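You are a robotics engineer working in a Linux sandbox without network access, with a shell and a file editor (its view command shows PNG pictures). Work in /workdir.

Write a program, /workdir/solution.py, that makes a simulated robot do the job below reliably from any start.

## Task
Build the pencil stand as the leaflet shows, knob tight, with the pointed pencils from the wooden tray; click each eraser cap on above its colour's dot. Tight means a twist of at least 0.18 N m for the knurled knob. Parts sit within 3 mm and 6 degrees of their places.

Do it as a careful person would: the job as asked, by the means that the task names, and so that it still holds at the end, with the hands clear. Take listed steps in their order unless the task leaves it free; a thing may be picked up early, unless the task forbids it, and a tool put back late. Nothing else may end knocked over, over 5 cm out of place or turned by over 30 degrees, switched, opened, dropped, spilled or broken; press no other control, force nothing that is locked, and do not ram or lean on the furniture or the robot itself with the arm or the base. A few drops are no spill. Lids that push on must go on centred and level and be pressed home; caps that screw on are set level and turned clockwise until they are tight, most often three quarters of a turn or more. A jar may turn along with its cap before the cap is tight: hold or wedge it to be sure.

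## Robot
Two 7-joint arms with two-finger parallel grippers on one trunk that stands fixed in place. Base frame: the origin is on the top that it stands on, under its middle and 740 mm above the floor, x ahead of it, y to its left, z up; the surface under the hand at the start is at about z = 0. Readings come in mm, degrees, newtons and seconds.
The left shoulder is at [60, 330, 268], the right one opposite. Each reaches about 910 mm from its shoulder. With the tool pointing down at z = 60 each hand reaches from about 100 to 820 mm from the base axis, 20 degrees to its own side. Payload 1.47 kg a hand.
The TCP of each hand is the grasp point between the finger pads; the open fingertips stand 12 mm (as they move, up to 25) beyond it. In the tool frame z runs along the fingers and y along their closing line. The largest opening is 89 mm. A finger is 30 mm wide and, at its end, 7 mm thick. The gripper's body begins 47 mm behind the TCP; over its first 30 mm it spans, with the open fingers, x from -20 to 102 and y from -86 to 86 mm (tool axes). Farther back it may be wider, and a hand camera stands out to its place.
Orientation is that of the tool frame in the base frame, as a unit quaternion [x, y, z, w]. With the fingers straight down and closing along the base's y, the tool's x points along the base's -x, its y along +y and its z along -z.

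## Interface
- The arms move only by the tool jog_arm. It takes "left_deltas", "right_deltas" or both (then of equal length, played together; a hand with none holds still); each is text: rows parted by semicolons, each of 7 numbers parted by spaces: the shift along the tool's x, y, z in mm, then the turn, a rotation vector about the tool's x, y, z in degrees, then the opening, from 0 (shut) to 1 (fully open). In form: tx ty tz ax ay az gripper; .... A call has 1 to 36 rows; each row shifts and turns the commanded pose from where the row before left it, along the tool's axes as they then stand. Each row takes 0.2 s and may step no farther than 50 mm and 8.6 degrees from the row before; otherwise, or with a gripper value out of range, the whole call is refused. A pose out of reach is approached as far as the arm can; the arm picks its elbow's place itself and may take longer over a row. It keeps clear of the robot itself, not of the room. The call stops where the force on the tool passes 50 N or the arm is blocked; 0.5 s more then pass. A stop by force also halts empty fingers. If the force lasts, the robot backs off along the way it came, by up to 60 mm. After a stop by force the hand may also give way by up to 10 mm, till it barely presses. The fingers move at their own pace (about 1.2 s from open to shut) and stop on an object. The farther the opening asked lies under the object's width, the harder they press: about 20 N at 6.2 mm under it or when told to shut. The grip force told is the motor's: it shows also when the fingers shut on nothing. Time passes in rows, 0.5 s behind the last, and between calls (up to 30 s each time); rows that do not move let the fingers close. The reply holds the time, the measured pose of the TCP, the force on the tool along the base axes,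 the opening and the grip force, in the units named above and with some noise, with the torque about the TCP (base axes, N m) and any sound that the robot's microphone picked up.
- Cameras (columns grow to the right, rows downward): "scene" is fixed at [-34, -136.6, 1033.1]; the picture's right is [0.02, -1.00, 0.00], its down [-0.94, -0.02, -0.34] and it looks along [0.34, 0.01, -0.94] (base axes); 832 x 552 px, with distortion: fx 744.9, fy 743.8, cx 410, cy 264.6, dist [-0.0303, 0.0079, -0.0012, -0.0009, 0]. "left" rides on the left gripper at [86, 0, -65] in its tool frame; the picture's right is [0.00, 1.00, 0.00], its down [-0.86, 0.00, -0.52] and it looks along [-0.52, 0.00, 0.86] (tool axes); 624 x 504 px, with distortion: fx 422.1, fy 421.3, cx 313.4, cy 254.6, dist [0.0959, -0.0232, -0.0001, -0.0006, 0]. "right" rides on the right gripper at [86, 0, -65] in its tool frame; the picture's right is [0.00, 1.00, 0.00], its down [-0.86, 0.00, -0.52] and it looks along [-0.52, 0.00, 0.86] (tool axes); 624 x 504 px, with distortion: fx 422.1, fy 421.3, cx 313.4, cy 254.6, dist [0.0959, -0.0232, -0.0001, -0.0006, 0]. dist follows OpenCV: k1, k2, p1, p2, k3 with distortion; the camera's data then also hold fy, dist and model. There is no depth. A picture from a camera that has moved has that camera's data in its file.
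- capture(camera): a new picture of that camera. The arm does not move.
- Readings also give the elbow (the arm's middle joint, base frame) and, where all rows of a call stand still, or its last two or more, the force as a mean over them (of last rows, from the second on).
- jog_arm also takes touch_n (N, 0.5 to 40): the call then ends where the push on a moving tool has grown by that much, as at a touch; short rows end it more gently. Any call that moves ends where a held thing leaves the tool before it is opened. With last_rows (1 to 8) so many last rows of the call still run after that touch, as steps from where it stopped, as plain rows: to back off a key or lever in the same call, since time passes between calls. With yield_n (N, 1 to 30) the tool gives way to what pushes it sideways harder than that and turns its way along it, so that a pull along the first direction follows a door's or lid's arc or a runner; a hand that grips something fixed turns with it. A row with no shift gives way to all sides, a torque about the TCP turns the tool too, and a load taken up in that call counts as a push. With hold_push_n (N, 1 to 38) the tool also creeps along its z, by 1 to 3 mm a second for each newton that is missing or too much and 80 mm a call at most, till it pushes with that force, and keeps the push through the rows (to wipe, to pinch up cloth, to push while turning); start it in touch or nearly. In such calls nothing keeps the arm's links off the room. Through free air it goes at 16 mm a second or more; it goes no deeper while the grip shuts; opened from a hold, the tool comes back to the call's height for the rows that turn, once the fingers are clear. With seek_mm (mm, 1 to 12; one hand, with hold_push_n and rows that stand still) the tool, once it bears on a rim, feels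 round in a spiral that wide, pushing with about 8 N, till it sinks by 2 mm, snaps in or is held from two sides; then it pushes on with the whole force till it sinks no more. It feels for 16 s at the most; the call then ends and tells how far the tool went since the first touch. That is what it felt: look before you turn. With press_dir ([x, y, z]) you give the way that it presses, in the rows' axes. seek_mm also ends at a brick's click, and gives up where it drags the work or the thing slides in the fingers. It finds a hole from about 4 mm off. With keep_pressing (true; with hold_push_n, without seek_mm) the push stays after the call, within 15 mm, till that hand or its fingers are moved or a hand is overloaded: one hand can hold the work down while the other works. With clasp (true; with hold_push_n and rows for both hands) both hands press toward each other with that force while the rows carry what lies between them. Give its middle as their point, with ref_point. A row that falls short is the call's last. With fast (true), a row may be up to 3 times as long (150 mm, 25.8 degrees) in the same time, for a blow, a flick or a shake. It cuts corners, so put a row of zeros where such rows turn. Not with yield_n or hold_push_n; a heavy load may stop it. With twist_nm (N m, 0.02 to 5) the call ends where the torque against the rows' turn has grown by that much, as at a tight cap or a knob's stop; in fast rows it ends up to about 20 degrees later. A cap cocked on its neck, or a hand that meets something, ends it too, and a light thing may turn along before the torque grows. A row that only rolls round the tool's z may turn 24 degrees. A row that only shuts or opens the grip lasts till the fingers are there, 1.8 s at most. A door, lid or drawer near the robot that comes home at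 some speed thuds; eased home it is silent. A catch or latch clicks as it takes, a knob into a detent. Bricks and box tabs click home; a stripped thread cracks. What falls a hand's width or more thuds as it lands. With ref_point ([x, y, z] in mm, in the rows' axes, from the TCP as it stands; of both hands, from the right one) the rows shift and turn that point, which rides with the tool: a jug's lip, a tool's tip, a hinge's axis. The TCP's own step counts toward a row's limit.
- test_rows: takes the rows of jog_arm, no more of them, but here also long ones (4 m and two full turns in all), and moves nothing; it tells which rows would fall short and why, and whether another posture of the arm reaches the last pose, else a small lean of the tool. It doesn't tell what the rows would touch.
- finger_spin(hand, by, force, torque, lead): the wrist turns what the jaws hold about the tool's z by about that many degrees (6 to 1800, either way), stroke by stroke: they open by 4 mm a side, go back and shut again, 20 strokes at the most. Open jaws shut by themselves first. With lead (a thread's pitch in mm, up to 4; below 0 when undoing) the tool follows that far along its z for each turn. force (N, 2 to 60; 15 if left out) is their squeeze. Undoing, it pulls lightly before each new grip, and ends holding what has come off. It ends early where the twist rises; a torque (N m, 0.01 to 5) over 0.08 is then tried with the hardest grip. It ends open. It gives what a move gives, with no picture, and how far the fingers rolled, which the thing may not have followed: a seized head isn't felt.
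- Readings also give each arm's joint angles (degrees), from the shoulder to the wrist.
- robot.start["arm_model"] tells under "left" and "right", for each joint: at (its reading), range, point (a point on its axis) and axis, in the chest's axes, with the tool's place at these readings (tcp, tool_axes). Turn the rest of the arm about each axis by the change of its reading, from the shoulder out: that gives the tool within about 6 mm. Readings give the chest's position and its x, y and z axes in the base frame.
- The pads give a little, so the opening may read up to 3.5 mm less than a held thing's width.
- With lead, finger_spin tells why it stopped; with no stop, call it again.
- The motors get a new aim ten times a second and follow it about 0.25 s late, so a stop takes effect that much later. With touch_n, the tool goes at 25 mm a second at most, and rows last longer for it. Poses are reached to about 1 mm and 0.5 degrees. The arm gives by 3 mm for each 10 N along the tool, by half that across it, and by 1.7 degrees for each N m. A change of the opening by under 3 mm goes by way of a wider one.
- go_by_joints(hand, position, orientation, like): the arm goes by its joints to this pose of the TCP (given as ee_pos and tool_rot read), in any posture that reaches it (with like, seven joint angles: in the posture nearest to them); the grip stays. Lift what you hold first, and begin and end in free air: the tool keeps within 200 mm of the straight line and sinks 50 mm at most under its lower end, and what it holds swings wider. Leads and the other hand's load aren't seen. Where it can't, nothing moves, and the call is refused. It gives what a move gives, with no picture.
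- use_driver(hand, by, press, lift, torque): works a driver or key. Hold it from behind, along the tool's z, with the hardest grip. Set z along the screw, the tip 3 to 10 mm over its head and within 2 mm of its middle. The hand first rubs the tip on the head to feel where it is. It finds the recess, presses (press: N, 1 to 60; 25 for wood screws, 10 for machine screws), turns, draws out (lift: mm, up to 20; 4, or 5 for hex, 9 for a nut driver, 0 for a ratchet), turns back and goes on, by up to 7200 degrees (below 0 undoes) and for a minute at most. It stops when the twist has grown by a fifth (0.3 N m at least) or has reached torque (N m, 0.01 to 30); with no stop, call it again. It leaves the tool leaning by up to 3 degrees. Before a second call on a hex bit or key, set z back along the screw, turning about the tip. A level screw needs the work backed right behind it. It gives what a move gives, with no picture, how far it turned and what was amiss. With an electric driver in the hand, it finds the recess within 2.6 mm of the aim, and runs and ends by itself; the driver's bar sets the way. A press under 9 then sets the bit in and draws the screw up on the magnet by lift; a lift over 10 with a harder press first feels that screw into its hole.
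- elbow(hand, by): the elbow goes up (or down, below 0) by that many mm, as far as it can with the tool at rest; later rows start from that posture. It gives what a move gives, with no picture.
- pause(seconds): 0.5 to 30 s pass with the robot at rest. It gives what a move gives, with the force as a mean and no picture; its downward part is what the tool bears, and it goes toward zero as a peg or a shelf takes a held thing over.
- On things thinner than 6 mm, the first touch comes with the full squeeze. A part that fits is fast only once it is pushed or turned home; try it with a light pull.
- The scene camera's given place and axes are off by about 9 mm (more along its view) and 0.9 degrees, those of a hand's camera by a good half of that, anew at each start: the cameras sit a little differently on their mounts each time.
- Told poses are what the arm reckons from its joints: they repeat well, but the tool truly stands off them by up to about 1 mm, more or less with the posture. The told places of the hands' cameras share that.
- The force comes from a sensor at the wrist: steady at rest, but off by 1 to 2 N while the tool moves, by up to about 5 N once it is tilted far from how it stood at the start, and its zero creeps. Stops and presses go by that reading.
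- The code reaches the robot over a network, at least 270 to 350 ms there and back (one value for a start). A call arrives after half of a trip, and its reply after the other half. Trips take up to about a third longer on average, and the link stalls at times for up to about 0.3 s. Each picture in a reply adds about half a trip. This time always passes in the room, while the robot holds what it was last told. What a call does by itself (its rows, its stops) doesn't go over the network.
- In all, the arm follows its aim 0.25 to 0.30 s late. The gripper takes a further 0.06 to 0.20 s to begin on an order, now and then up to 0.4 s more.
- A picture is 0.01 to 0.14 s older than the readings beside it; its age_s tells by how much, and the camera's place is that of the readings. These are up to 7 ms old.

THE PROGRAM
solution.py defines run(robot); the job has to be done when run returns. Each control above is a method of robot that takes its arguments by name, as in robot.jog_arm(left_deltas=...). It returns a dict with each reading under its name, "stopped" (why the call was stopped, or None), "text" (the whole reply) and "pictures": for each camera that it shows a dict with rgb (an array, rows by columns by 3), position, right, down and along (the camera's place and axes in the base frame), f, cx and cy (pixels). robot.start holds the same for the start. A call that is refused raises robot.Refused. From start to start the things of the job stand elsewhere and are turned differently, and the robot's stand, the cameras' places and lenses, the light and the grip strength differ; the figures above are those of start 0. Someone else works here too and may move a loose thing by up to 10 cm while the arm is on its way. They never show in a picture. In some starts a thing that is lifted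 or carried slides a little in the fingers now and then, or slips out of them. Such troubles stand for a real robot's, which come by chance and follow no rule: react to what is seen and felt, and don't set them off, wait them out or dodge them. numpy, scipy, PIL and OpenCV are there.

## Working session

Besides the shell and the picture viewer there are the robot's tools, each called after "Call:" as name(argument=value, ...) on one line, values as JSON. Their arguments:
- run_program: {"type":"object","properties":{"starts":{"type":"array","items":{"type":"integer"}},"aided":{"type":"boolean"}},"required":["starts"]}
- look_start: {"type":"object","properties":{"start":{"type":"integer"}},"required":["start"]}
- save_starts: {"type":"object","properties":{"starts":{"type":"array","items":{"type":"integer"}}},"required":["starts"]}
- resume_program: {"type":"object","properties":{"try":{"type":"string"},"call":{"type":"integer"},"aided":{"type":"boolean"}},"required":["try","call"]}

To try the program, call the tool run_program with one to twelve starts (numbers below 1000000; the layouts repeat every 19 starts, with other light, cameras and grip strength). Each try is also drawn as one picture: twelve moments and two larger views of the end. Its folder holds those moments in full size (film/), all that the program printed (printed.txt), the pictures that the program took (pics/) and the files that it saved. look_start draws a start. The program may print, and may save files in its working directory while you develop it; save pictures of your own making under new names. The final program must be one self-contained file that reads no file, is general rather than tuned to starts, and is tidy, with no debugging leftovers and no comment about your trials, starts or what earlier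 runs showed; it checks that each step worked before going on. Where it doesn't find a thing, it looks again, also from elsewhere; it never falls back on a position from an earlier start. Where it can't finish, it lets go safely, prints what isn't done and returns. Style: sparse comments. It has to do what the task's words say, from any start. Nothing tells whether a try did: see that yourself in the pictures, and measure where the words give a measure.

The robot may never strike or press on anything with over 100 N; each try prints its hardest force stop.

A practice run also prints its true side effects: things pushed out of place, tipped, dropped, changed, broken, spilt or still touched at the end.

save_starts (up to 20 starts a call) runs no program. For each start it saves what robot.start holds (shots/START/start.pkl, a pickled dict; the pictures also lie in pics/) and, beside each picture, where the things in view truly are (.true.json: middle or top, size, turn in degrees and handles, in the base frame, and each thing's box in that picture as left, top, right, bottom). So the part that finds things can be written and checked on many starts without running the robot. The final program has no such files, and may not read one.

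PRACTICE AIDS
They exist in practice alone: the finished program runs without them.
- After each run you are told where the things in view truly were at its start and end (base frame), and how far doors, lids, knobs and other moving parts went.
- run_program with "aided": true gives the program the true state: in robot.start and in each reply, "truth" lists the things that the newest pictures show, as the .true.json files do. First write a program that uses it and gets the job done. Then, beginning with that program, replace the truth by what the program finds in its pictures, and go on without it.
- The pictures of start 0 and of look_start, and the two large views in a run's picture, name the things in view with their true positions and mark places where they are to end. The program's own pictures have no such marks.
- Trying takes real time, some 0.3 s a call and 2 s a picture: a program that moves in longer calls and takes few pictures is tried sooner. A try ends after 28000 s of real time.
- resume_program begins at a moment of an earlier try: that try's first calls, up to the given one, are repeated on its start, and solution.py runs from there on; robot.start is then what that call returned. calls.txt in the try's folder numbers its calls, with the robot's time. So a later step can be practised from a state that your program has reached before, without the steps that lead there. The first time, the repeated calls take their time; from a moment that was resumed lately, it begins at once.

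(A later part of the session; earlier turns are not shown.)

```bash
cd /workdir && cat src/c_hand.py src/d_view.py
```

```text
# ---------------------------------------------------------------- moving

class Hand:
    """One arm with its gripper and camera. aim is the commanded pose, now the measured one."""

    def __init__(self, robot, side, room):
        self.robot, self.side, self.room = robot, side, room
        self.chain = Chain(robot.start, side)
        self.other = self.parking = self.base = None
        self.holding = self.held = self.grip_gap = None
        self.parked = False
        self.opening = FULL_GAP
        self.mount = np.zeros(7)
        self.read(robot.start)
        self.aim = self.now

    def read(self, reply):
        self.reply = reply
        self.now = Pose(reply[self.side + "_ee_pos"], Rotation.from_quat(reply[self.side + "_tool_rot"]).as_matrix())
        self.q = np.array(reply[self.side + "_joint angles"], float)
        self.gap = reply[self.side + "_finger_gap"]
        self.force = np.array(reply[self.side + "_wrist_force"], float)
        if self.holding and self.gap < self.grip_gap - min(4, self.grip_gap / 2):
            self.aim = self.now
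            raise Dropped(f"the {self.holding.name} slipped out")
        return reply

    def load(self):
        if self.holding is None:
            return None
        spheres = self.holding.spheres()
        return np.c_[self.held(spheres[:, :3]), spheres[:, 3]]

    def clearance(self, q, other_q, skip=(), gap=None, load=None, floor=None):
        """The least distance to the room, and to the robot beyond a margin."""
        links, tool = self.chain.bodies(q, self.gap if gap is None else gap, load)
        column = np.array([[*self.chain.shoulder[:2], z, 62] for z in (30, 90, 150, 210)])
        other = np.concatenate(self.other.chain.bodies(other_q, FULL_GAP), 1)
        other = other[:, other[0, :, 3] > 15]
        return np.minimum.reduce([
            self.room.distance(tool, [*skip, self.side], floor),
            self.room.distance(links[:, 2:], [self.side]) - 10,
            sphere_gap(tool, links[:, :5]) - 4,
            sphere_gap(np.concatenate([tool, links[:, 7:]], 1), column) - 4,
            sphere_gap(np.concatenate([tool, links], 1), other) - 25])

    def postures(self, poses, **options):
        """Postures for the poses, with their ease and their clearance; the other arm gives way if it is empty."""
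        q, reached = self.chain.solve(poses)
        ease, clear = np.where(reached, self.chain.ease(q), -99), np.full(len(q), -99.0)
        if (ease > -5).any():
            clear[ease > -5] = self.clearance(q[ease > -5], self.other.q if self.other.holding else self.other.parking, **options)
        return q, ease, clear

    def route(self, goal):
        """Postures to pass on a clear way to the goal."""
        def raised(q, by):
            pose = self.chain.pose(q)[0]
            inward = unit(at_height(self.chain.shoulder - pose.p, 0))
            for pull in (0, 40, 90, 150):
                above, reached = self.chain.solve(Pose(pose.p + by * UP + pull * inward, pose.axes), q)
                if reached[0] and self.chain.ease(above)[0] > -5:
                    return above[0]
            return q

        def worst(stops):
            path = np.vstack([np.linspace(a, b, 3 + int(np.abs(b - a).max() / 2)) for a, b in zip(stops, stops[1:])])
            tcp = self.chain.pose(path).p
            allowed = [(np.linalg.norm(tcp - tcp[i], axis=1) + np.abs(path - path[i]).max(1)) / 4 + spare[i] for i in (0, -1)]
            return (self.clearance(path, self.other.q, load=load) - np.minimum(np.minimum(*allowed) - 3, 18)).min()

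        load, best = self.load(), None
        spare = self.clearance(np.array([self.q, goal]), self.other.q, load=load)
        for rise in (0, 50, 110, 180, 260):
            first, last = raised(self.q, rise), raised(goal, rise)
            middle = (first + last) / 2
            tucked = vec(middle[0], -25, 0, 100, 0, 105, middle[6])
            ways = [[last], [first], [first, last], [first, raised(middle, rise), last], [first, tucked, last]]
            for way in ways if rise else [[]]:
                margin = worst([self.q, *way, goal])
                if margin >= 0:
                    return way
                if best is None or margin > best[0]:
                    best = margin, way
        if best[0] < -10:
            raise Trouble(f"the {self.side} arm finds no clear way")
        return best[1]

    def go(self, pose, q=None):
        """Moves by the joints, on a clear way."""
        if q is None:
            (q,), (ease,), _ = self.postures(pose)
            if ease < -4:
                raise Trouble(f"the {self.side} arm can't reach {np.round(pose.p)}")
        self.parked = False
        stops = [self.q, *self.route(q), q]
        for a, b in zip(stops, stops[1:]):
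            count = int(np.ceil(max(abs(b[0] - a[0]) / 60, np.abs(b - a)[1:6].max() / 80, 0.01)))
            for i in range(1, count + 1):
                like = a + (b - a) * i / count
                if b is q and i == count:
                    self.reach(pose, like)
                elif np.abs(like - self.q).max() > 1:
                    self.reach(self.chain.pose(like)[0], like)

    def reach(self, pose, like):
        try:
            self.read(self.robot.go_by_joints(hand=self.side, position=pose.p.tolist(), like=like.tolist(),
                                              orientation=Rotation.from_matrix(pose.axes).as_quat().tolist()))
            arrived = not self.reply["stopped"] and np.linalg.norm(self.now.p - pose.p) < 8
        except self.robot.Refused:
            way = self.chain.pose(np.linspace(self.q, like, 2 + int(np.abs(like - self.q).max() / 15)))
            arrived = all(self.slide(stop) for stop in [*way[1:-1], pose])
        self.aim = pose if arrived else self.now
        if not arrived:
            raise Trouble(f"the {self.side} arm was stopped on its way")

    def jog(self, rows, **options):
        text = "; ".join(" ".join(f"{v:.4f}" for v in [*row, self.opening / FULL_GAP]) for row in rows)
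        return self.read(self.robot.jog_arm(**{self.side + "_deltas": text}, **options))

    def slide(self, pose, step=25.0, **options):
        """Moves straight; tells whether it got there without a stop."""
        shift, turn = pose.p - self.aim.p, rotvec_of(self.aim.axes.T @ pose.axes)
        count = int(np.ceil(max(np.linalg.norm(shift) / step, np.linalg.norm(turn) / 8, 1)))
        for first in range(0, count, 36):
            rows = []
            for _ in range(min(36, count - first)):
                rows.append([*(self.aim.axes.T @ shift / count), *(turn / count)])
                self.aim = Pose(self.aim.p + shift / count, self.aim.axes @ turned(turn / count))
            if self.jog(rows, **options)["stopped"] or np.linalg.norm(self.now.p - self.aim.p) > 8:
                self.aim = self.now
                return False
        return True

    def press(self, force):
        """Pushes straight down with that force."""
        self.jog([np.zeros(6)] * 6, hold_push_n=force, press_dir=(-self.aim.axes[2]).tolist())
        self.aim = self.now

    def part(self):
        return self.now * self.held

    def heard(self):
        return any(sound in self.reply["text"] for sound in ("snap", "click"))

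    def set_fingers(self, opening):
        if abs(opening - self.opening) > 0.5:
            self.opening = float(np.clip(opening, 0, FULL_GAP))
            self.jog([np.zeros(6)] * 2)

    def rest(self):
        self.read(self.robot.pause(seconds=0.5))

    def look(self):
        self.rest()
        return View(self.robot.capture(camera=self.side)["pictures"][self.side], self)


def viewpoints(target, distance, heading, pitch):
    """Tool poses from which the camera looks at the target, pitched that far from straight down."""
    axes = tool_axes(heading, CAMERA_PITCH - np.asarray(pitch, float))
    return Pose(target - (axes @ CAMERA_AXES[:, 2]) * np.asarray(distance, float)[..., None] - axes @ CAMERA_PLACE, axes)


# ---------------------------------------------------------------- seeing

# The ranges of hue, saturation and brightness, the last relative to the table's.
TONES = {"red": (-9, 10, 0.62, 2, 0.3, 9), "orange": (11, 36, 0.74, 2, 0.35, 9), "green": (100, 165, 0.42, 2, 0.12, 9),
         "blue": (196, 240, 0.36, 2, 0.2, 9), "purple": (255, 305, 0.3, 2, 0.15, 9), "pink": (-42, 3, 0.24, 0.76, 0.45, 9),
         "brass": (22, 58, 0.55, 2, 0.06, 9), "yellow": (33, 54, 0.68, 2, 0.45, 9), "black": (0, 360, -1, 0.52, -1, 0.5),
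         "beech": (25, 38, 0.35, 0.72, 0.55, 9), "walnut": (11, 28, 0.22, 0.82, 0.12, 1.1),
         "white": (20, 44, 0.075, 0.25, 0.45, 9)}
MOUNT_SPREAD = vec(6, 6, 8, 1, 1, 1, 0.6)
COLOURS = ("red", "orange", "green", "blue", "purple", "pink")


class View:
    """A picture with its camera model; the hand's mount correction applies."""

    def __init__(self, picture, hand):
        self.hand, self.rgb, self.gap = hand, picture["rgb"], hand.gap
        self.told_axes = np.array([picture["right"], picture["down"], picture["along"]], float).T
        self.tool = Pose(hand.now.p, self.told_axes @ CAMERA_AXES.T)
        self.told_place = self.tool(CAMERA_PLACE)
        self.matrix = np.array([[picture["f"], 0, picture["cx"]],
                                [0, picture.get("fy", picture["f"]), picture["cy"]], [0, 0, 1]])
        self.dist = np.array(picture.get("dist", np.zeros(5)), float)
        self.size = np.array(self.rgb.shape[1::-1])
        self.layers = {}

    def camera(self):
        mount = self.hand.mount
        return self.told_place + self.told_axes @ mount[:3] + UP * mount[6], self.told_axes @ turned(mount[3:6])

    def project(self, points):
        place, axes = self.camera()
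        local = (points - place) @ axes
        x, y = np.moveaxis(np.clip(local[..., :2] / np.maximum(local[..., 2:], 1), -1.5, 1.5), -1, 0)
        k1, k2, p1, p2, k3 = self.dist
        r = x * x + y * y
        scale = 1 + r * (k1 + r * (k2 + r * k3))
        flat = [x * scale + 2 * p1 * x * y + p2 * (r + 2 * x * x), y * scale + p1 * (r + 2 * y * y) + 2 * p2 * x * y]
        return np.stack(flat, -1) * self.matrix.diagonal()[:2] + self.matrix[:2, 2]

    def on_level(self, pixels, z):
        place, axes = self.camera()
        flat = cv2.undistortPoints(np.array(pixels, float).reshape(-1, 1, 2), self.matrix, self.dist)[:, 0]
        rays = np.c_[flat, np.ones(len(flat))] @ axes.T
        return place + rays * ((z - place[2]) / np.minimum(rays[:, 2:], -1e-3))

    def scale(self, point):
        """Pixels for each mm at the point."""
        place, axes = self.camera()
        return self.matrix[0, 0] / max((point - place) @ axes[:, 2], 1)

    def shows(self, points, border=4):
        """Which points are in the picture and not behind a finger."""
        pixels = self.project(points)
        shown = ((pixels > border) & (pixels < self.size - 1 - border)).all(-1)
        eye, ends = self.tool.inverse()(self.camera()[0]), self.tool.inverse()(points)
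        end, half = fingertip(self.gap), self.gap / 2
        for side in (-1, 1):
            shown &= ~crosses_box(eye, ends, vec(0, side * (half + 3.5), end - 20), vec(16.5, 5, 21.5))
            shown &= ~crosses_box(eye, ends, vec(0, side * (half + 9), end - 45), vec(17, 8, 35))
        return shown

    def smooth(self):
        if "smooth" not in self.layers:
            self.layers["smooth"] = cv2.GaussianBlur(self.rgb.astype(np.float32), (0, 0), 0.9)
        return self.layers["smooth"]

    def hsv(self):
        """Hue, saturation and brightness, with the table as neutral grey of brightness 1."""
        if "hsv" not in self.layers:
            pixels = cv2.blur(self.smooth(), (5, 5))[::3, ::3].reshape(-1, 3)
            pixels = pixels[(pixels.min(1) > 45) & (pixels.max(1) < 215)]
            casts = np.log(pixels[:, [0, 2]] / pixels[:, 1:2])
            counts, edges, _ = np.histogram2d(*casts.T, bins=44, range=[[-0.22, 0.22]] * 2)
            peak = edges[list(np.unravel_index(cv2.GaussianBlur(counts, (0, 0), 1.2).argmax(), counts.shape))]
            grey = pixels[np.linalg.norm(casts - peak - 0.005, axis=1) < 0.035]
            table = np.median(grey, 0) if len(grey) > 300 else vec(110, 106, 100)
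            hsv = cv2.cvtColor((self.smooth() / table).astype(np.float32), cv2.COLOR_RGB2HSV)
            self.layers["hsv"] = hsv.astype(np.float16)
        return np.moveaxis(self.layers["hsv"].astype(np.float32), -1, 0)

    def mask(self, tone):
        if tone not in self.layers:
            hue, saturation, value = self.hsv()
            first, last, pale, vivid, dark, bright = TONES[tone]
            self.layers[tone] = (((hue - first) % 360 <= last - first) & (saturation > pale) & (saturation < vivid)
                                 & (value > dark) & (value < bright))
        return self.layers[tone]

    def plan(self, mask, z, step):
        """The mask as seen from straight above at height z, and the place of each of its pixels."""
        if (z, step) not in self.layers:
            corners = self.on_level(vec(0, 0, 1, 0, 1, 1, 0, 1).reshape(4, 2) * self.size, z)[:, :2]
            eye = self.camera()[0][:2]
            low, high = np.maximum(corners.min(0), eye - 480), np.minimum(corners.max(0), eye + 480)
            places = np.stack(np.meshgrid(*[np.arange(a, b + step, step) for a, b in zip(low, high)], z), -1)[:, :, 0]
            pixels = np.where(self.shows(places)[..., None], self.project(places), -9)
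            self.layers[z, step] = places.astype(np.float32), pixels.astype(np.float32)
        places, pixels = self.layers[z, step]
        return cv2.remap(mask.astype(np.float32), pixels, None, cv2.INTER_LINEAR), places

    def blobs(self, mask, z, least, most):
        """Where the patches of the mask lie at height z whose area in square mm is in the range."""
        _, _, stats, centres = cv2.connectedComponentsWithStats(mask.astype(np.uint8))
        large = np.flatnonzero(stats[1:, 4] >= 12) + 1
        if not len(large):
            return []
        return [p for p, area in zip(self.on_level(centres[large], z), stats[large, 4])
                if least < area / self.scale(p) ** 2 < most]

    def grain(self):
        """The direction of the edge at each pixel, as a complex number of twice its angle; near 0 where none is."""
        if "grain" not in self.layers:
            slope = cv2.Sobel(self.smooth(), -1, 1, 0) / 8 + 1j * cv2.Sobel(self.smooth(), -1, 0, 1) / 8
            self.layers["grain"] = ((slope ** 2).sum(2) / ((np.abs(slope) ** 2).sum(2) + 25)).astype(np.complex64)
        return self.layers["grain"]

    def at(self, layer, pixels):
        columns, rows = np.moveaxis(np.clip(np.round(pixels).astype(int), 0, self.size - 1), -1, 0)
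        return layer[rows, columns]

    def edges(self, pixels, normals, reach):
        """How far along each normal the best edge lies, and how strong it is."""
        steps = np.arange(-reach - 1, reach + 1.01, 0.25)
        grid = (pixels[:, None] + normals[:, None] * steps[:, None]).astype(np.float32)
        profile = cv2.remap(self.smooth(), grid[..., 0], grid[..., 1], cv2.INTER_LINEAR, borderMode=cv2.BORDER_REPLICATE)
        slope = np.linalg.norm(profile[:, 8:] - profile[:, :-8], axis=2)
        steps = steps[4:-4]
        peaks = np.zeros(slope.shape, bool)
        peaks[:, 1:-1] = (slope[:, 1:-1] >= slope[:, :-2]) & (slope[:, 1:-1] > slope[:, 2:])
        best = (np.minimum(slope, 45) * peaks * np.exp(-0.5 * (steps / reach) ** 2)).argmax(1)
        strength = (slope * peaks)[np.arange(len(best)), best]
        weights = np.maximum(slope - 0.75 * strength[:, None], 0) * (np.abs(steps - steps[best, None]) < 1.3)
        return (weights @ steps) / (weights.sum(1) + 1e-9), strength


def crosses_box(eye, ends, middle, half):
    way = ends - eye
    way = np.where(np.abs(way) < 1e-9, 1e-9, way)
    a, b = (middle - half - eye) / way, (middle + half - eye) / way
    enter, leave = np.minimum(a, b).max(-1), np.maximum(a, b).min(-1)
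    return (enter < leave) & (enter < 1) & (leave > 0)


def ring(radius, z, centre=(0, 0), count=32, first=0.0):
    return vec(centre[0], centre[1], z) + radius * towards(first + np.arange(count) * 360 / count)


def lathe(*profile):
    return np.vstack([ring(radius, z) for radius, z in profile])


def block(x, y, bottom, top):
    return np.array([(i * x, j * y, z) for z in (bottom, top) for i, j in ((1, 1), (-1, 1), (-1, -1), (1, -1))], float)


def inside(polygon, pixels, margin=0.0):
    edges = np.roll(polygon, -1, 0) - polygon
    normals = unit(np.c_[edges[:, 1], -edges[:, 0]])
    return (((pixels[:, None] - polygon) * normals).sum(2) < margin).all(1)


class Shape:
    """Convex solids, seen by their outline, and closed lines on faces that look upward."""

    def __init__(self, solids=(), lines=()):
        pieces = [*solids, *lines]
        self.vertices = np.vstack(pieces)
        groups = np.split(np.arange(len(self.vertices)), np.cumsum([len(piece) for piece in pieces])[:-1])
        self.solids, self.lines = groups[:len(solids)], groups[len(solids):]

    def hulls(self, pixels):
        return [group[cv2.convexHull(pixels[group].astype(np.float32), returnPoints=False)[:, 0]] for group in self.solids]

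    def marks(self, view, pose):
        """Points on the visible edges, as two vertices and a share, with their normals in the picture."""
        pixels = view.project(pose(self.vertices))
        hulls = self.hulls(pixels)
        eye = pose.inverse()(view.camera()[0])
        lines = [line for line in self.lines if eye[2] > self.vertices[line[0], 2] + 10]
        found = []
        for loop in hulls + lines:
            after = np.roll(loop, -1)
            edges = pixels[after] - pixels[loop]
            ends = np.cumsum(np.linalg.norm(edges, axis=1))
            spots = (np.arange(0, 1, 1 / np.clip(ends[-1] // 3, 12, 110)) + 0.003) % 1 * ends[-1]
            k = np.searchsorted(ends, spots)
            share = 1 - (ends[k] - spots) / (np.linalg.norm(edges[k], axis=1) + 1e-9)
            mark = np.c_[loop[k], after[k], share, unit(np.c_[edges[k, 1], -edges[k, 0]])]
            if any(loop is hull for hull in hulls):
                spots = pixels[loop[k]] + edges[k] * share[:, None]
                covered = [inside(pixels[hull], spots, 0.3) for hull in hulls if hull is not loop]
                mark = mark[~np.any(covered, 0)] if covered else mark
            found.append(mark)
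        marks = np.vstack(found) if found else np.zeros((0, 5))
        return marks[view.shows(pose(self.points(marks)))]

    def cover(self, view, pose, inset):
        """The pixels within the outline, kept that far from it; a negative inset gives those just outside."""
        pixels = view.project(pose(self.vertices))
        corner, pad = np.floor(pixels.min(0)) - 20, int(round(abs(inset) * view.scale(pose.p)))
        canvas = np.zeros((np.clip(np.ptp(pixels, axis=0), 0, 1500) + 42).astype(int)[::-1], np.uint8)
        for hull in self.hulls(pixels):
            cv2.fillConvexPoly(canvas, np.round(pixels[hull] - corner).astype(np.int32), 1)
        kernel = cv2.getStructuringElement(cv2.MORPH_ELLIPSE, (2 * pad + 1,) * 2)
        if inset < 0:
            near = cv2.dilate(canvas, kernel)
            canvas = cv2.dilate(near, kernel) - near
        else:
            canvas = cv2.erode(canvas, kernel)
        spots = np.argwhere(canvas)[:, ::-1] + corner
        return spots[((spots >= 0) & (spots < view.size)).all(1)]

    def points(self, marks):
        first, second = self.vertices[marks[:, 0].astype(int)], self.vertices[marks[:, 1].astype(int)]
        return first + (second - first) * marks[:, 2:3]


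def fit(views, shape, pose, spread, reaches=(4, 2.5, 2), frame=np.eye(3), mount=False, keep=None):
    """Moves the pose till the shape's edges lie on those of the pictures.

    The spread tells how far it may be off along and about the frame's axes, 0 for not at all. With mount, the
    camera's seat is fitted too. Gives the pose and the least share of edges that any picture confirms.
    """
    free = np.flatnonzero(spread)
    spread = np.r_[np.array(spread, float)[free], MOUNT_SPREAD if mount else ()]
    x = np.r_[np.zeros(len(free)), views[0].hand.mount if mount else ()]

    def placed(x):
        if mount:
            views[0].hand.mount = x[len(free):].copy()
        return pose.nudged((np.bincount(free, x[:len(free)], 6).reshape(2, 3) @ frame.T).ravel())

    def misses(x):
        now = placed(x)
        return [((view.project(now(points)) - pixels) * normals).sum(1) for view, points, pixels, normals, _ in seen]

    def residuals(x):
        miss = np.concatenate(misses(x))
        return np.r_[np.sign(miss) * np.sqrt(np.log1p((miss / (0.22 * reach)) ** 2)), x / spread]

    for reach in reaches:
        now, seen = placed(x), []
        for view in views:
            marks = shape.marks(view, now)
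            if keep:
                marks = marks[keep(view, now(shape.points(marks)))]
            if len(marks) >= 8:
                points, normals = shape.points(marks), marks[:, 3:]
                pixels = view.project(now(points))
                offsets, strength = view.edges(pixels, normals, reach)
                good = strength > 7
                seen.append((view, points[good], (pixels + normals * offsets[:, None])[good], normals[good], len(marks)))
        if not seen:
            return pose, 0.0
        x = least_squares(residuals, x, diff_step=None, max_nfev=25, xtol=1e-4, ftol=1e-5).x
    return placed(x), min((np.abs(miss) < 1.0).sum() / entry[-1] for miss, entry in zip(misses(x), seen))


def search(views, shape, poses, radius):
    """Tries the poses at every level shift within the radius; gives the score and the place of each, best first."""
    step = 2.0 / max(view.scale(poses[0].p) for view in views)
    grid = np.array(np.meshgrid(*[np.arange(-radius, radius + step, step)] * 2)).reshape(2, -1).T
    found = []
    for pose in poses:
        scores = []
        for view in views:
            marks = shape.marks(view, pose)
            if len(marks) >= 8:
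                points = pose(shape.points(marks))
                pixels = view.project(points)
                slopes = np.stack([view.project(points + way) - pixels for way in np.eye(3)[:2]])
                grain = view.at(view.grain(), pixels + np.tensordot(grid, slopes, 1))
                scores.append((grain @ (marks[:, 3] - 1j * marks[:, 4]) ** 2).real / len(marks))
        if scores:
            score = np.mean(scores, 0)
            found.append((score.max(), Pose(pose.p + np.r_[grid[score.argmax()], 0], pose.axes)))
    return sorted(found, key=lambda entry: -entry[0])
```

```bash
cd /workdir && cat src/e_parts.py
```

```text
# ---------------------------------------------------------------- the kit

BASE_TOP, STUD_TOP, DOT_CIRCLE, HOLE_CIRCLE = 14.1, 124.0, 65.7, 44.2
SIXTHS = np.arange(6) * 60.0
DOTS = Shape(lines=[ring(7.65, BASE_TOP, DOT_CIRCLE * towards(a)) for a in SIXTHS])


def hexagon(across, z):
    return ring(across / np.sqrt(3), z, count=6, first=30)


def disc(plate, top, hole):
    holes = [ring(hole, plate, HOLE_CIRCLE * towards(a)) for a in SIXTHS]
    return Shape([lathe((56.2, 0), (56.2, plate)), lathe((17, plate), (17, top))], [*holes, hexagon(21.1, top)])


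def tube(top):
    return Shape([lathe((15.3, 0), (15.3, top))], [ring(12.8, top)])


class Kind:
    """A kind of part, whose frame stands under its middle.

    It looks the same after a turn by period (0 if round), is gripped where it is width wide, between the heights
    of band, and can lie tilted and rolled as falls lists.
    """

    def __init__(self, name, shape, tone, period, width, band, falls=(), leans=(0, -20, 20)):
        self.name, self.shape, self.tone = name, shape, tone
        self.period, self.width, self.band, self.falls, self.leans = period, width, band, falls, leans
        self.radius, self.height = np.hypot(*shape.vertices[:, :2].T).max(), shape.vertices[:, 2].max()

    def middle(self, pose):
        return pose(UP * self.height / 2)

    def spheres(self):
        if self.radius > 50:
            return np.c_[ring(45, 7, count=16), np.full(16, 11)]
        count = int(np.ceil(self.height / 2 / self.radius))
        return np.array([(0, 0, (k + 0.5) * self.height / count, 1.25 * self.radius) for k in range(count)])

    def rests(self, fallen):
        """The poses in which it rests on the table with its middle over the origin."""
        if not fallen:
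            return [Pose.upright(np.zeros(3), yaw) for yaw in np.linspace(0, self.period, 13)[:12 if self.period else 1]]
        turns = [turned(UP * way) @ turned(vec(0, tilt, 0)) @ turned(UP * roll)
                 for tilt, roll in self.falls for way in range(0, 360, 15)]
        return [Pose(at_height(-axes[:, 2] * self.height / 2, -(self.shape.vertices @ axes[2]).min()), axes) for axes in turns]


KNOB_SHAPE = Shape([lathe((15.6, 0), (15.6, 15.8)), lathe((3, 16), (3, 25))], [ring(2.6, 25), ring(14.8, 16)])
SIGN_SHAPE = Shape([lathe((9, 0), (9, 12.5)), block(18.8, 2.2, 13.3, 38.8)])
CAP_SHAPE = Shape([np.vstack([lathe((6, 0), (6.3, 13.7)), ring(1, 0) * vec(6.4, 1.2, 0) + 26 * UP])])
SOCKET = Kind("socket disc", disc(13.7, 28, 8), "walnut", 60, 34, (16, 28), leans=(-35,))
SPACER = Kind("brass spacer", tube(26), "brass", 0, 30.6, (15, 26), [(90, 0)], (0, -25))
GUIDE = Kind("guide disc", disc(11.8, 26, 4.75), "beech", 60, 34, (14, 26))
COLLAR = Kind("top collar", tube(20), "black", 0, 30.6, (4, 20), [(90, 0)])
KNOB = Kind("knob", KNOB_SHAPE, "brass", 0, 31.5, (3, 16), [(90, 0), (144.5, 0)])
SIGN = Kind("sign", SIGN_SHAPE, "white", 180, 4.4, (17, 39), [(104.5, 90)])
CAPS = [Kind(f"{colour} cap", CAP_SHAPE, colour, 180, 12.5, (2.5, 14), [(90, 0), (90, 55), (90, 90), (90, 125)])
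        for colour in COLOURS]
PENCIL = Kind("pencil", Shape([lathe((0.3, 0), (3.85, 23), (3.85, 168), (3.4, 190))]), "yellow", 0, 7.4, (174, 190))
PARTS = [SOCKET, SPACER, GUIDE, COLLAR, KNOB, SIGN, *CAPS]
TRAY_TOP, TRAY_HALF, BOARD_HALF = 35.0, vec(75, 139.5, 17.5), vec(112, 18, 5)
TRAY = Shape([block(*TRAY_HALF[:2], 0, 35)], [block(*TRAY_HALF[:2] - 5, 35, 35)[:4]])
BOARD = Shape([block(*BOARD_HALF[:2], 0, 10)])


def patches(view, kind):
    """Where the kind's colour fills a patch of about its size."""
    fill, places = view.plan(view.mask(kind.tone), 13.0, 2.0)
    radius = 10 if kind is SIGN else kind.radius
    sides = [int(side / 4) * 2 + 1 for side in (1.5 * radius, 2 * radius + 18, 2 * radius + 38)]
    inner, near, far = [cv2.boxFilter(fill, -1, (side, side), normalize=False) for side in sides]
    contrast = cv2.GaussianBlur(inner / sides[0] ** 2 - (far - near) / (sides[2] ** 2 - sides[1] ** 2), (0, 0), radius / 6)
    peaks = (contrast > 0.25) & (contrast == cv2.dilate(contrast, np.ones((sides[1],) * 2)))
    return list(places[peaks].astype(float))


def colouring(views, kind, pose):
    """How well the kind's colour fills its outline and ends there, from 0 to 1."""
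    rates = []
    for view in views:
        inner, outer = [view.at(view.mask(kind.tone), kind.shape.cover(view, pose, inset)) for inset in (1.5, -3)]
        if len(inner) and len(outer):
            rates.append(min(inner.mean() / 0.5, 1) * (1 - 0.7 * outer.mean()))
    return np.mean(rates) if rates else 0.0


def match(views, kind, p, radius, levels, fallen):
    """The score and the pose of the part near p, standing or fallen on one of the levels."""
    poses = [Pose(at_height(p, z)) * rest for z in levels for rest in kind.rests(fallen)]
    for score, pose in search(views, kind.shape, poses, radius)[:1] if poses and views else ():
        return score * colouring(views, kind, pose) * (0.9 if fallen else 1) * (1.35 if kind is SIGN else 1), pose
    return 0.0, None


def best_views(views, kind, p, most=3):
    outline = p + np.vstack([ring(min(kind.radius, 40), 0, count=6), vec(0, 0, kind.height - p[2])])
    return sorted((view for view in views if view.shows(outline).all()), key=lambda view: -view.scale(p))[:most]


def find_board(views):
    for view in views:
        wood, places = view.plan(view.mask("beech"), 10.0, 2.0)
        count, labels = cv2.connectedComponents(cv2.morphologyEx(np.uint8(wood > 0.5), cv2.MORPH_CLOSE, np.ones((3, 3))))
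        for label in np.flatnonzero(np.bincount(labels.ravel())[1:] > 900) + 1:
            centre, sides, angle = cv2.minAreaRect(places[labels == label][:, :2].copy())
            if 140 < max(sides) < 245 and 28 < min(sides) < 52:
                pose = Pose.upright(at_height(centre, 0), angle + 90 * (sides[0] < sides[1]))
                near = [view for view in views if view.shows(pose.p)]
                for score, pose in search(near, BOARD, [pose], 240 - max(sides))[:1] if near else ():
                    if score > 0.45:
                        return fit(near, BOARD, pose, (3, 3, 0, 0, 0, 2))[0]
    return None


def find_pencils(view, z=TRAY_TOP):
    """The pencils that lie level at about height z, each as its pose and whether it is pointed."""
    yellow, places = view.plan(view.mask("yellow"), z, 1.0)
    hue, saturation, _ = view.hsv()
    reddish = saturation * (np.abs(wrap(hue - 10)) < 21) * (saturation > 0.15)
    lines = cv2.HoughLinesP(np.uint8(yellow > 0.5), 1, np.pi / 360, 70, minLineLength=100, maxLineGap=5)
    points, found, tried = places[yellow > 0.5].astype(float), [], []
    for a, b in [] if lines is None else places[lines[:, 0, 1::2], lines[:, 0, ::2]].astype(float):
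        middle, way = (a + b) / 2, unit(b - a)
        if any(np.linalg.norm(np.cross(middle - p, along)) < 6 and np.linalg.norm(middle - p) < 90 for p, along in tried):
            continue
        for _ in range(3):
            near = points[(np.abs((points - middle) @ np.cross(UP, way)) < 6.5) & (np.abs((points - middle) @ way) < 70)]
            middle, way = near.mean(0), np.linalg.eigh(np.cov(near.T))[1][:, 2]
        tried.append((middle, way))
        steps = np.arange(-150, 150.1, 0.5)
        strip = middle + steps[:, None, None] * way + vec(-2, -1, 0, 1, 2)[:, None] * np.cross(UP, way)
        body = cv2.blur(view.at(view.mask("yellow"), view.project(strip)).mean(1), (1, 7)).ravel() > 0.3
        outside = steps[~body]
        ends = outside[outside < 0].max(initial=-999), outside[outside > 0].min(initial=999)
        if not 135 < ends[1] - ends[0] < 178 or not view.shows(middle + np.add(ends, (-21, 21))[:, None] * way).all():
            continue
        red = view.at(reddish, view.project(strip[:, 1:4])).mean(1)
        wood = [np.interp(end + sign * np.arange(3, 11), steps, red).mean()
                - np.interp(end + sign * np.arange(16, 21), steps, red).mean() for end, sign in zip(ends, (-1, 1))]
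        pointed = ends[1] - ends[0] < 156 and max(wood) > 0.1
        up = 1 if wood[0] > wood[1] else -1
        tip = middle + (np.mean(ends) - up * 95.5) * way
        found.append((Pose(tip, np.stack([UP, np.cross(up * way, UP), up * way], 1)), pointed, ends[1] - ends[0], wood))
    return found


def find_base(view):
    """The base's pose, its x axis through the blue dot, and each colour's bearing from that."""
    dots = [(p, colour) for colour in COLOURS for p in view.blobs(view.mask(colour), BASE_TOP, 90, 330)]
    best = None
    for a, _ in dots:
        for b, _ in dots:
            if abs(np.linalg.norm(b - a) - DOT_CIRCLE) > 6:
                continue
            middle = a + turned(UP * 60) @ (b - a)
            yaw = bearing(a - middle)
            places = middle + DOT_CIRCLE * towards(yaw + SIXTHS)
            hits = {colour: k for p, colour in dots for k in range(6) if np.linalg.norm(places[k] - p) < 8}
            if len(set(hits.values())) == len(hits) >= 5 and (best is None or len(hits) > len(best[2])):
                best = middle, yaw, hits
    if best is None:
        return None
    middle, yaw, hits = best
    for colour in set(COLOURS) - set(hits):
        hits[colour] = (set(range(6)) - set(hits.values())).pop()
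    pose = Pose.upright(at_height(middle, 0), yaw + 60 * hits["blue"])
    pose, support = fit([view], DOTS, pose, (10, 10, 10, 0, 0, 5))
    return (pose, {colour: 60.0 * (k - hits["blue"]) % 360 for colour, k in hits.items()}) if support > 0.45 else None


LEAFLET_WIDTH, LEAFLET_HEIGHT, LEAFLET_SLOPE = 423.0, 308.0, 57.0


def find_leaflet(views, base):
    """The pose of the lower edge of the leaflet, which stands behind the base."""
    rise = vec(np.cos(np.radians(LEAFLET_SLOPE)), 0, np.sin(np.radians(LEAFLET_SLOPE)))
    across, half = vec(0, 1, 0), LEAFLET_WIDTH / 2
    rim = [(y * across, rise) for y in np.linspace(10 - half, half - 10, 20)]
    rim += [(s * half * across + t * rise, -s * across) for s in (-1, 1) for t in np.linspace(15, 280, 10)]
    local = np.array([[p + 7 * inward, p - 7 * inward] for p, inward in rim])
    grid = np.array(np.meshgrid(np.arange(130, 330, 7.0), np.arange(-170, 110, 9.0), 0)).reshape(3, -1).T + base.p
    best = (0.0, None)
    for yaw in np.arange(-18, 19, 2.0):
        points = grid[:, None, None] + local @ turned(UP * yaw).T
        score = np.zeros(len(grid))
        for view in views:
            if np.linalg.norm(view.tool.p[:2] - grid.mean(0)[:2]) < 450:
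                pixels = np.round(view.project(points)).astype(int)
                shown = ((pixels >= 0) & (pixels < view.size)).all((-1, -2))
                pixels = np.clip(pixels, 0, view.size - 1)
                light = np.log(view.smooth()[pixels[..., 1], pixels[..., 0], 2] + 10)
                score += (np.clip(light[..., 0] - light[..., 1], -0.3, 0.3) * shown * (light[..., 0] > 4.3)).sum(1)
        if score.max() > best[0]:
            best = score.max(), Pose.upright(at_height(grid[score.argmax()], 0), yaw)
    return best[1] if best[0] > 5 else None
```

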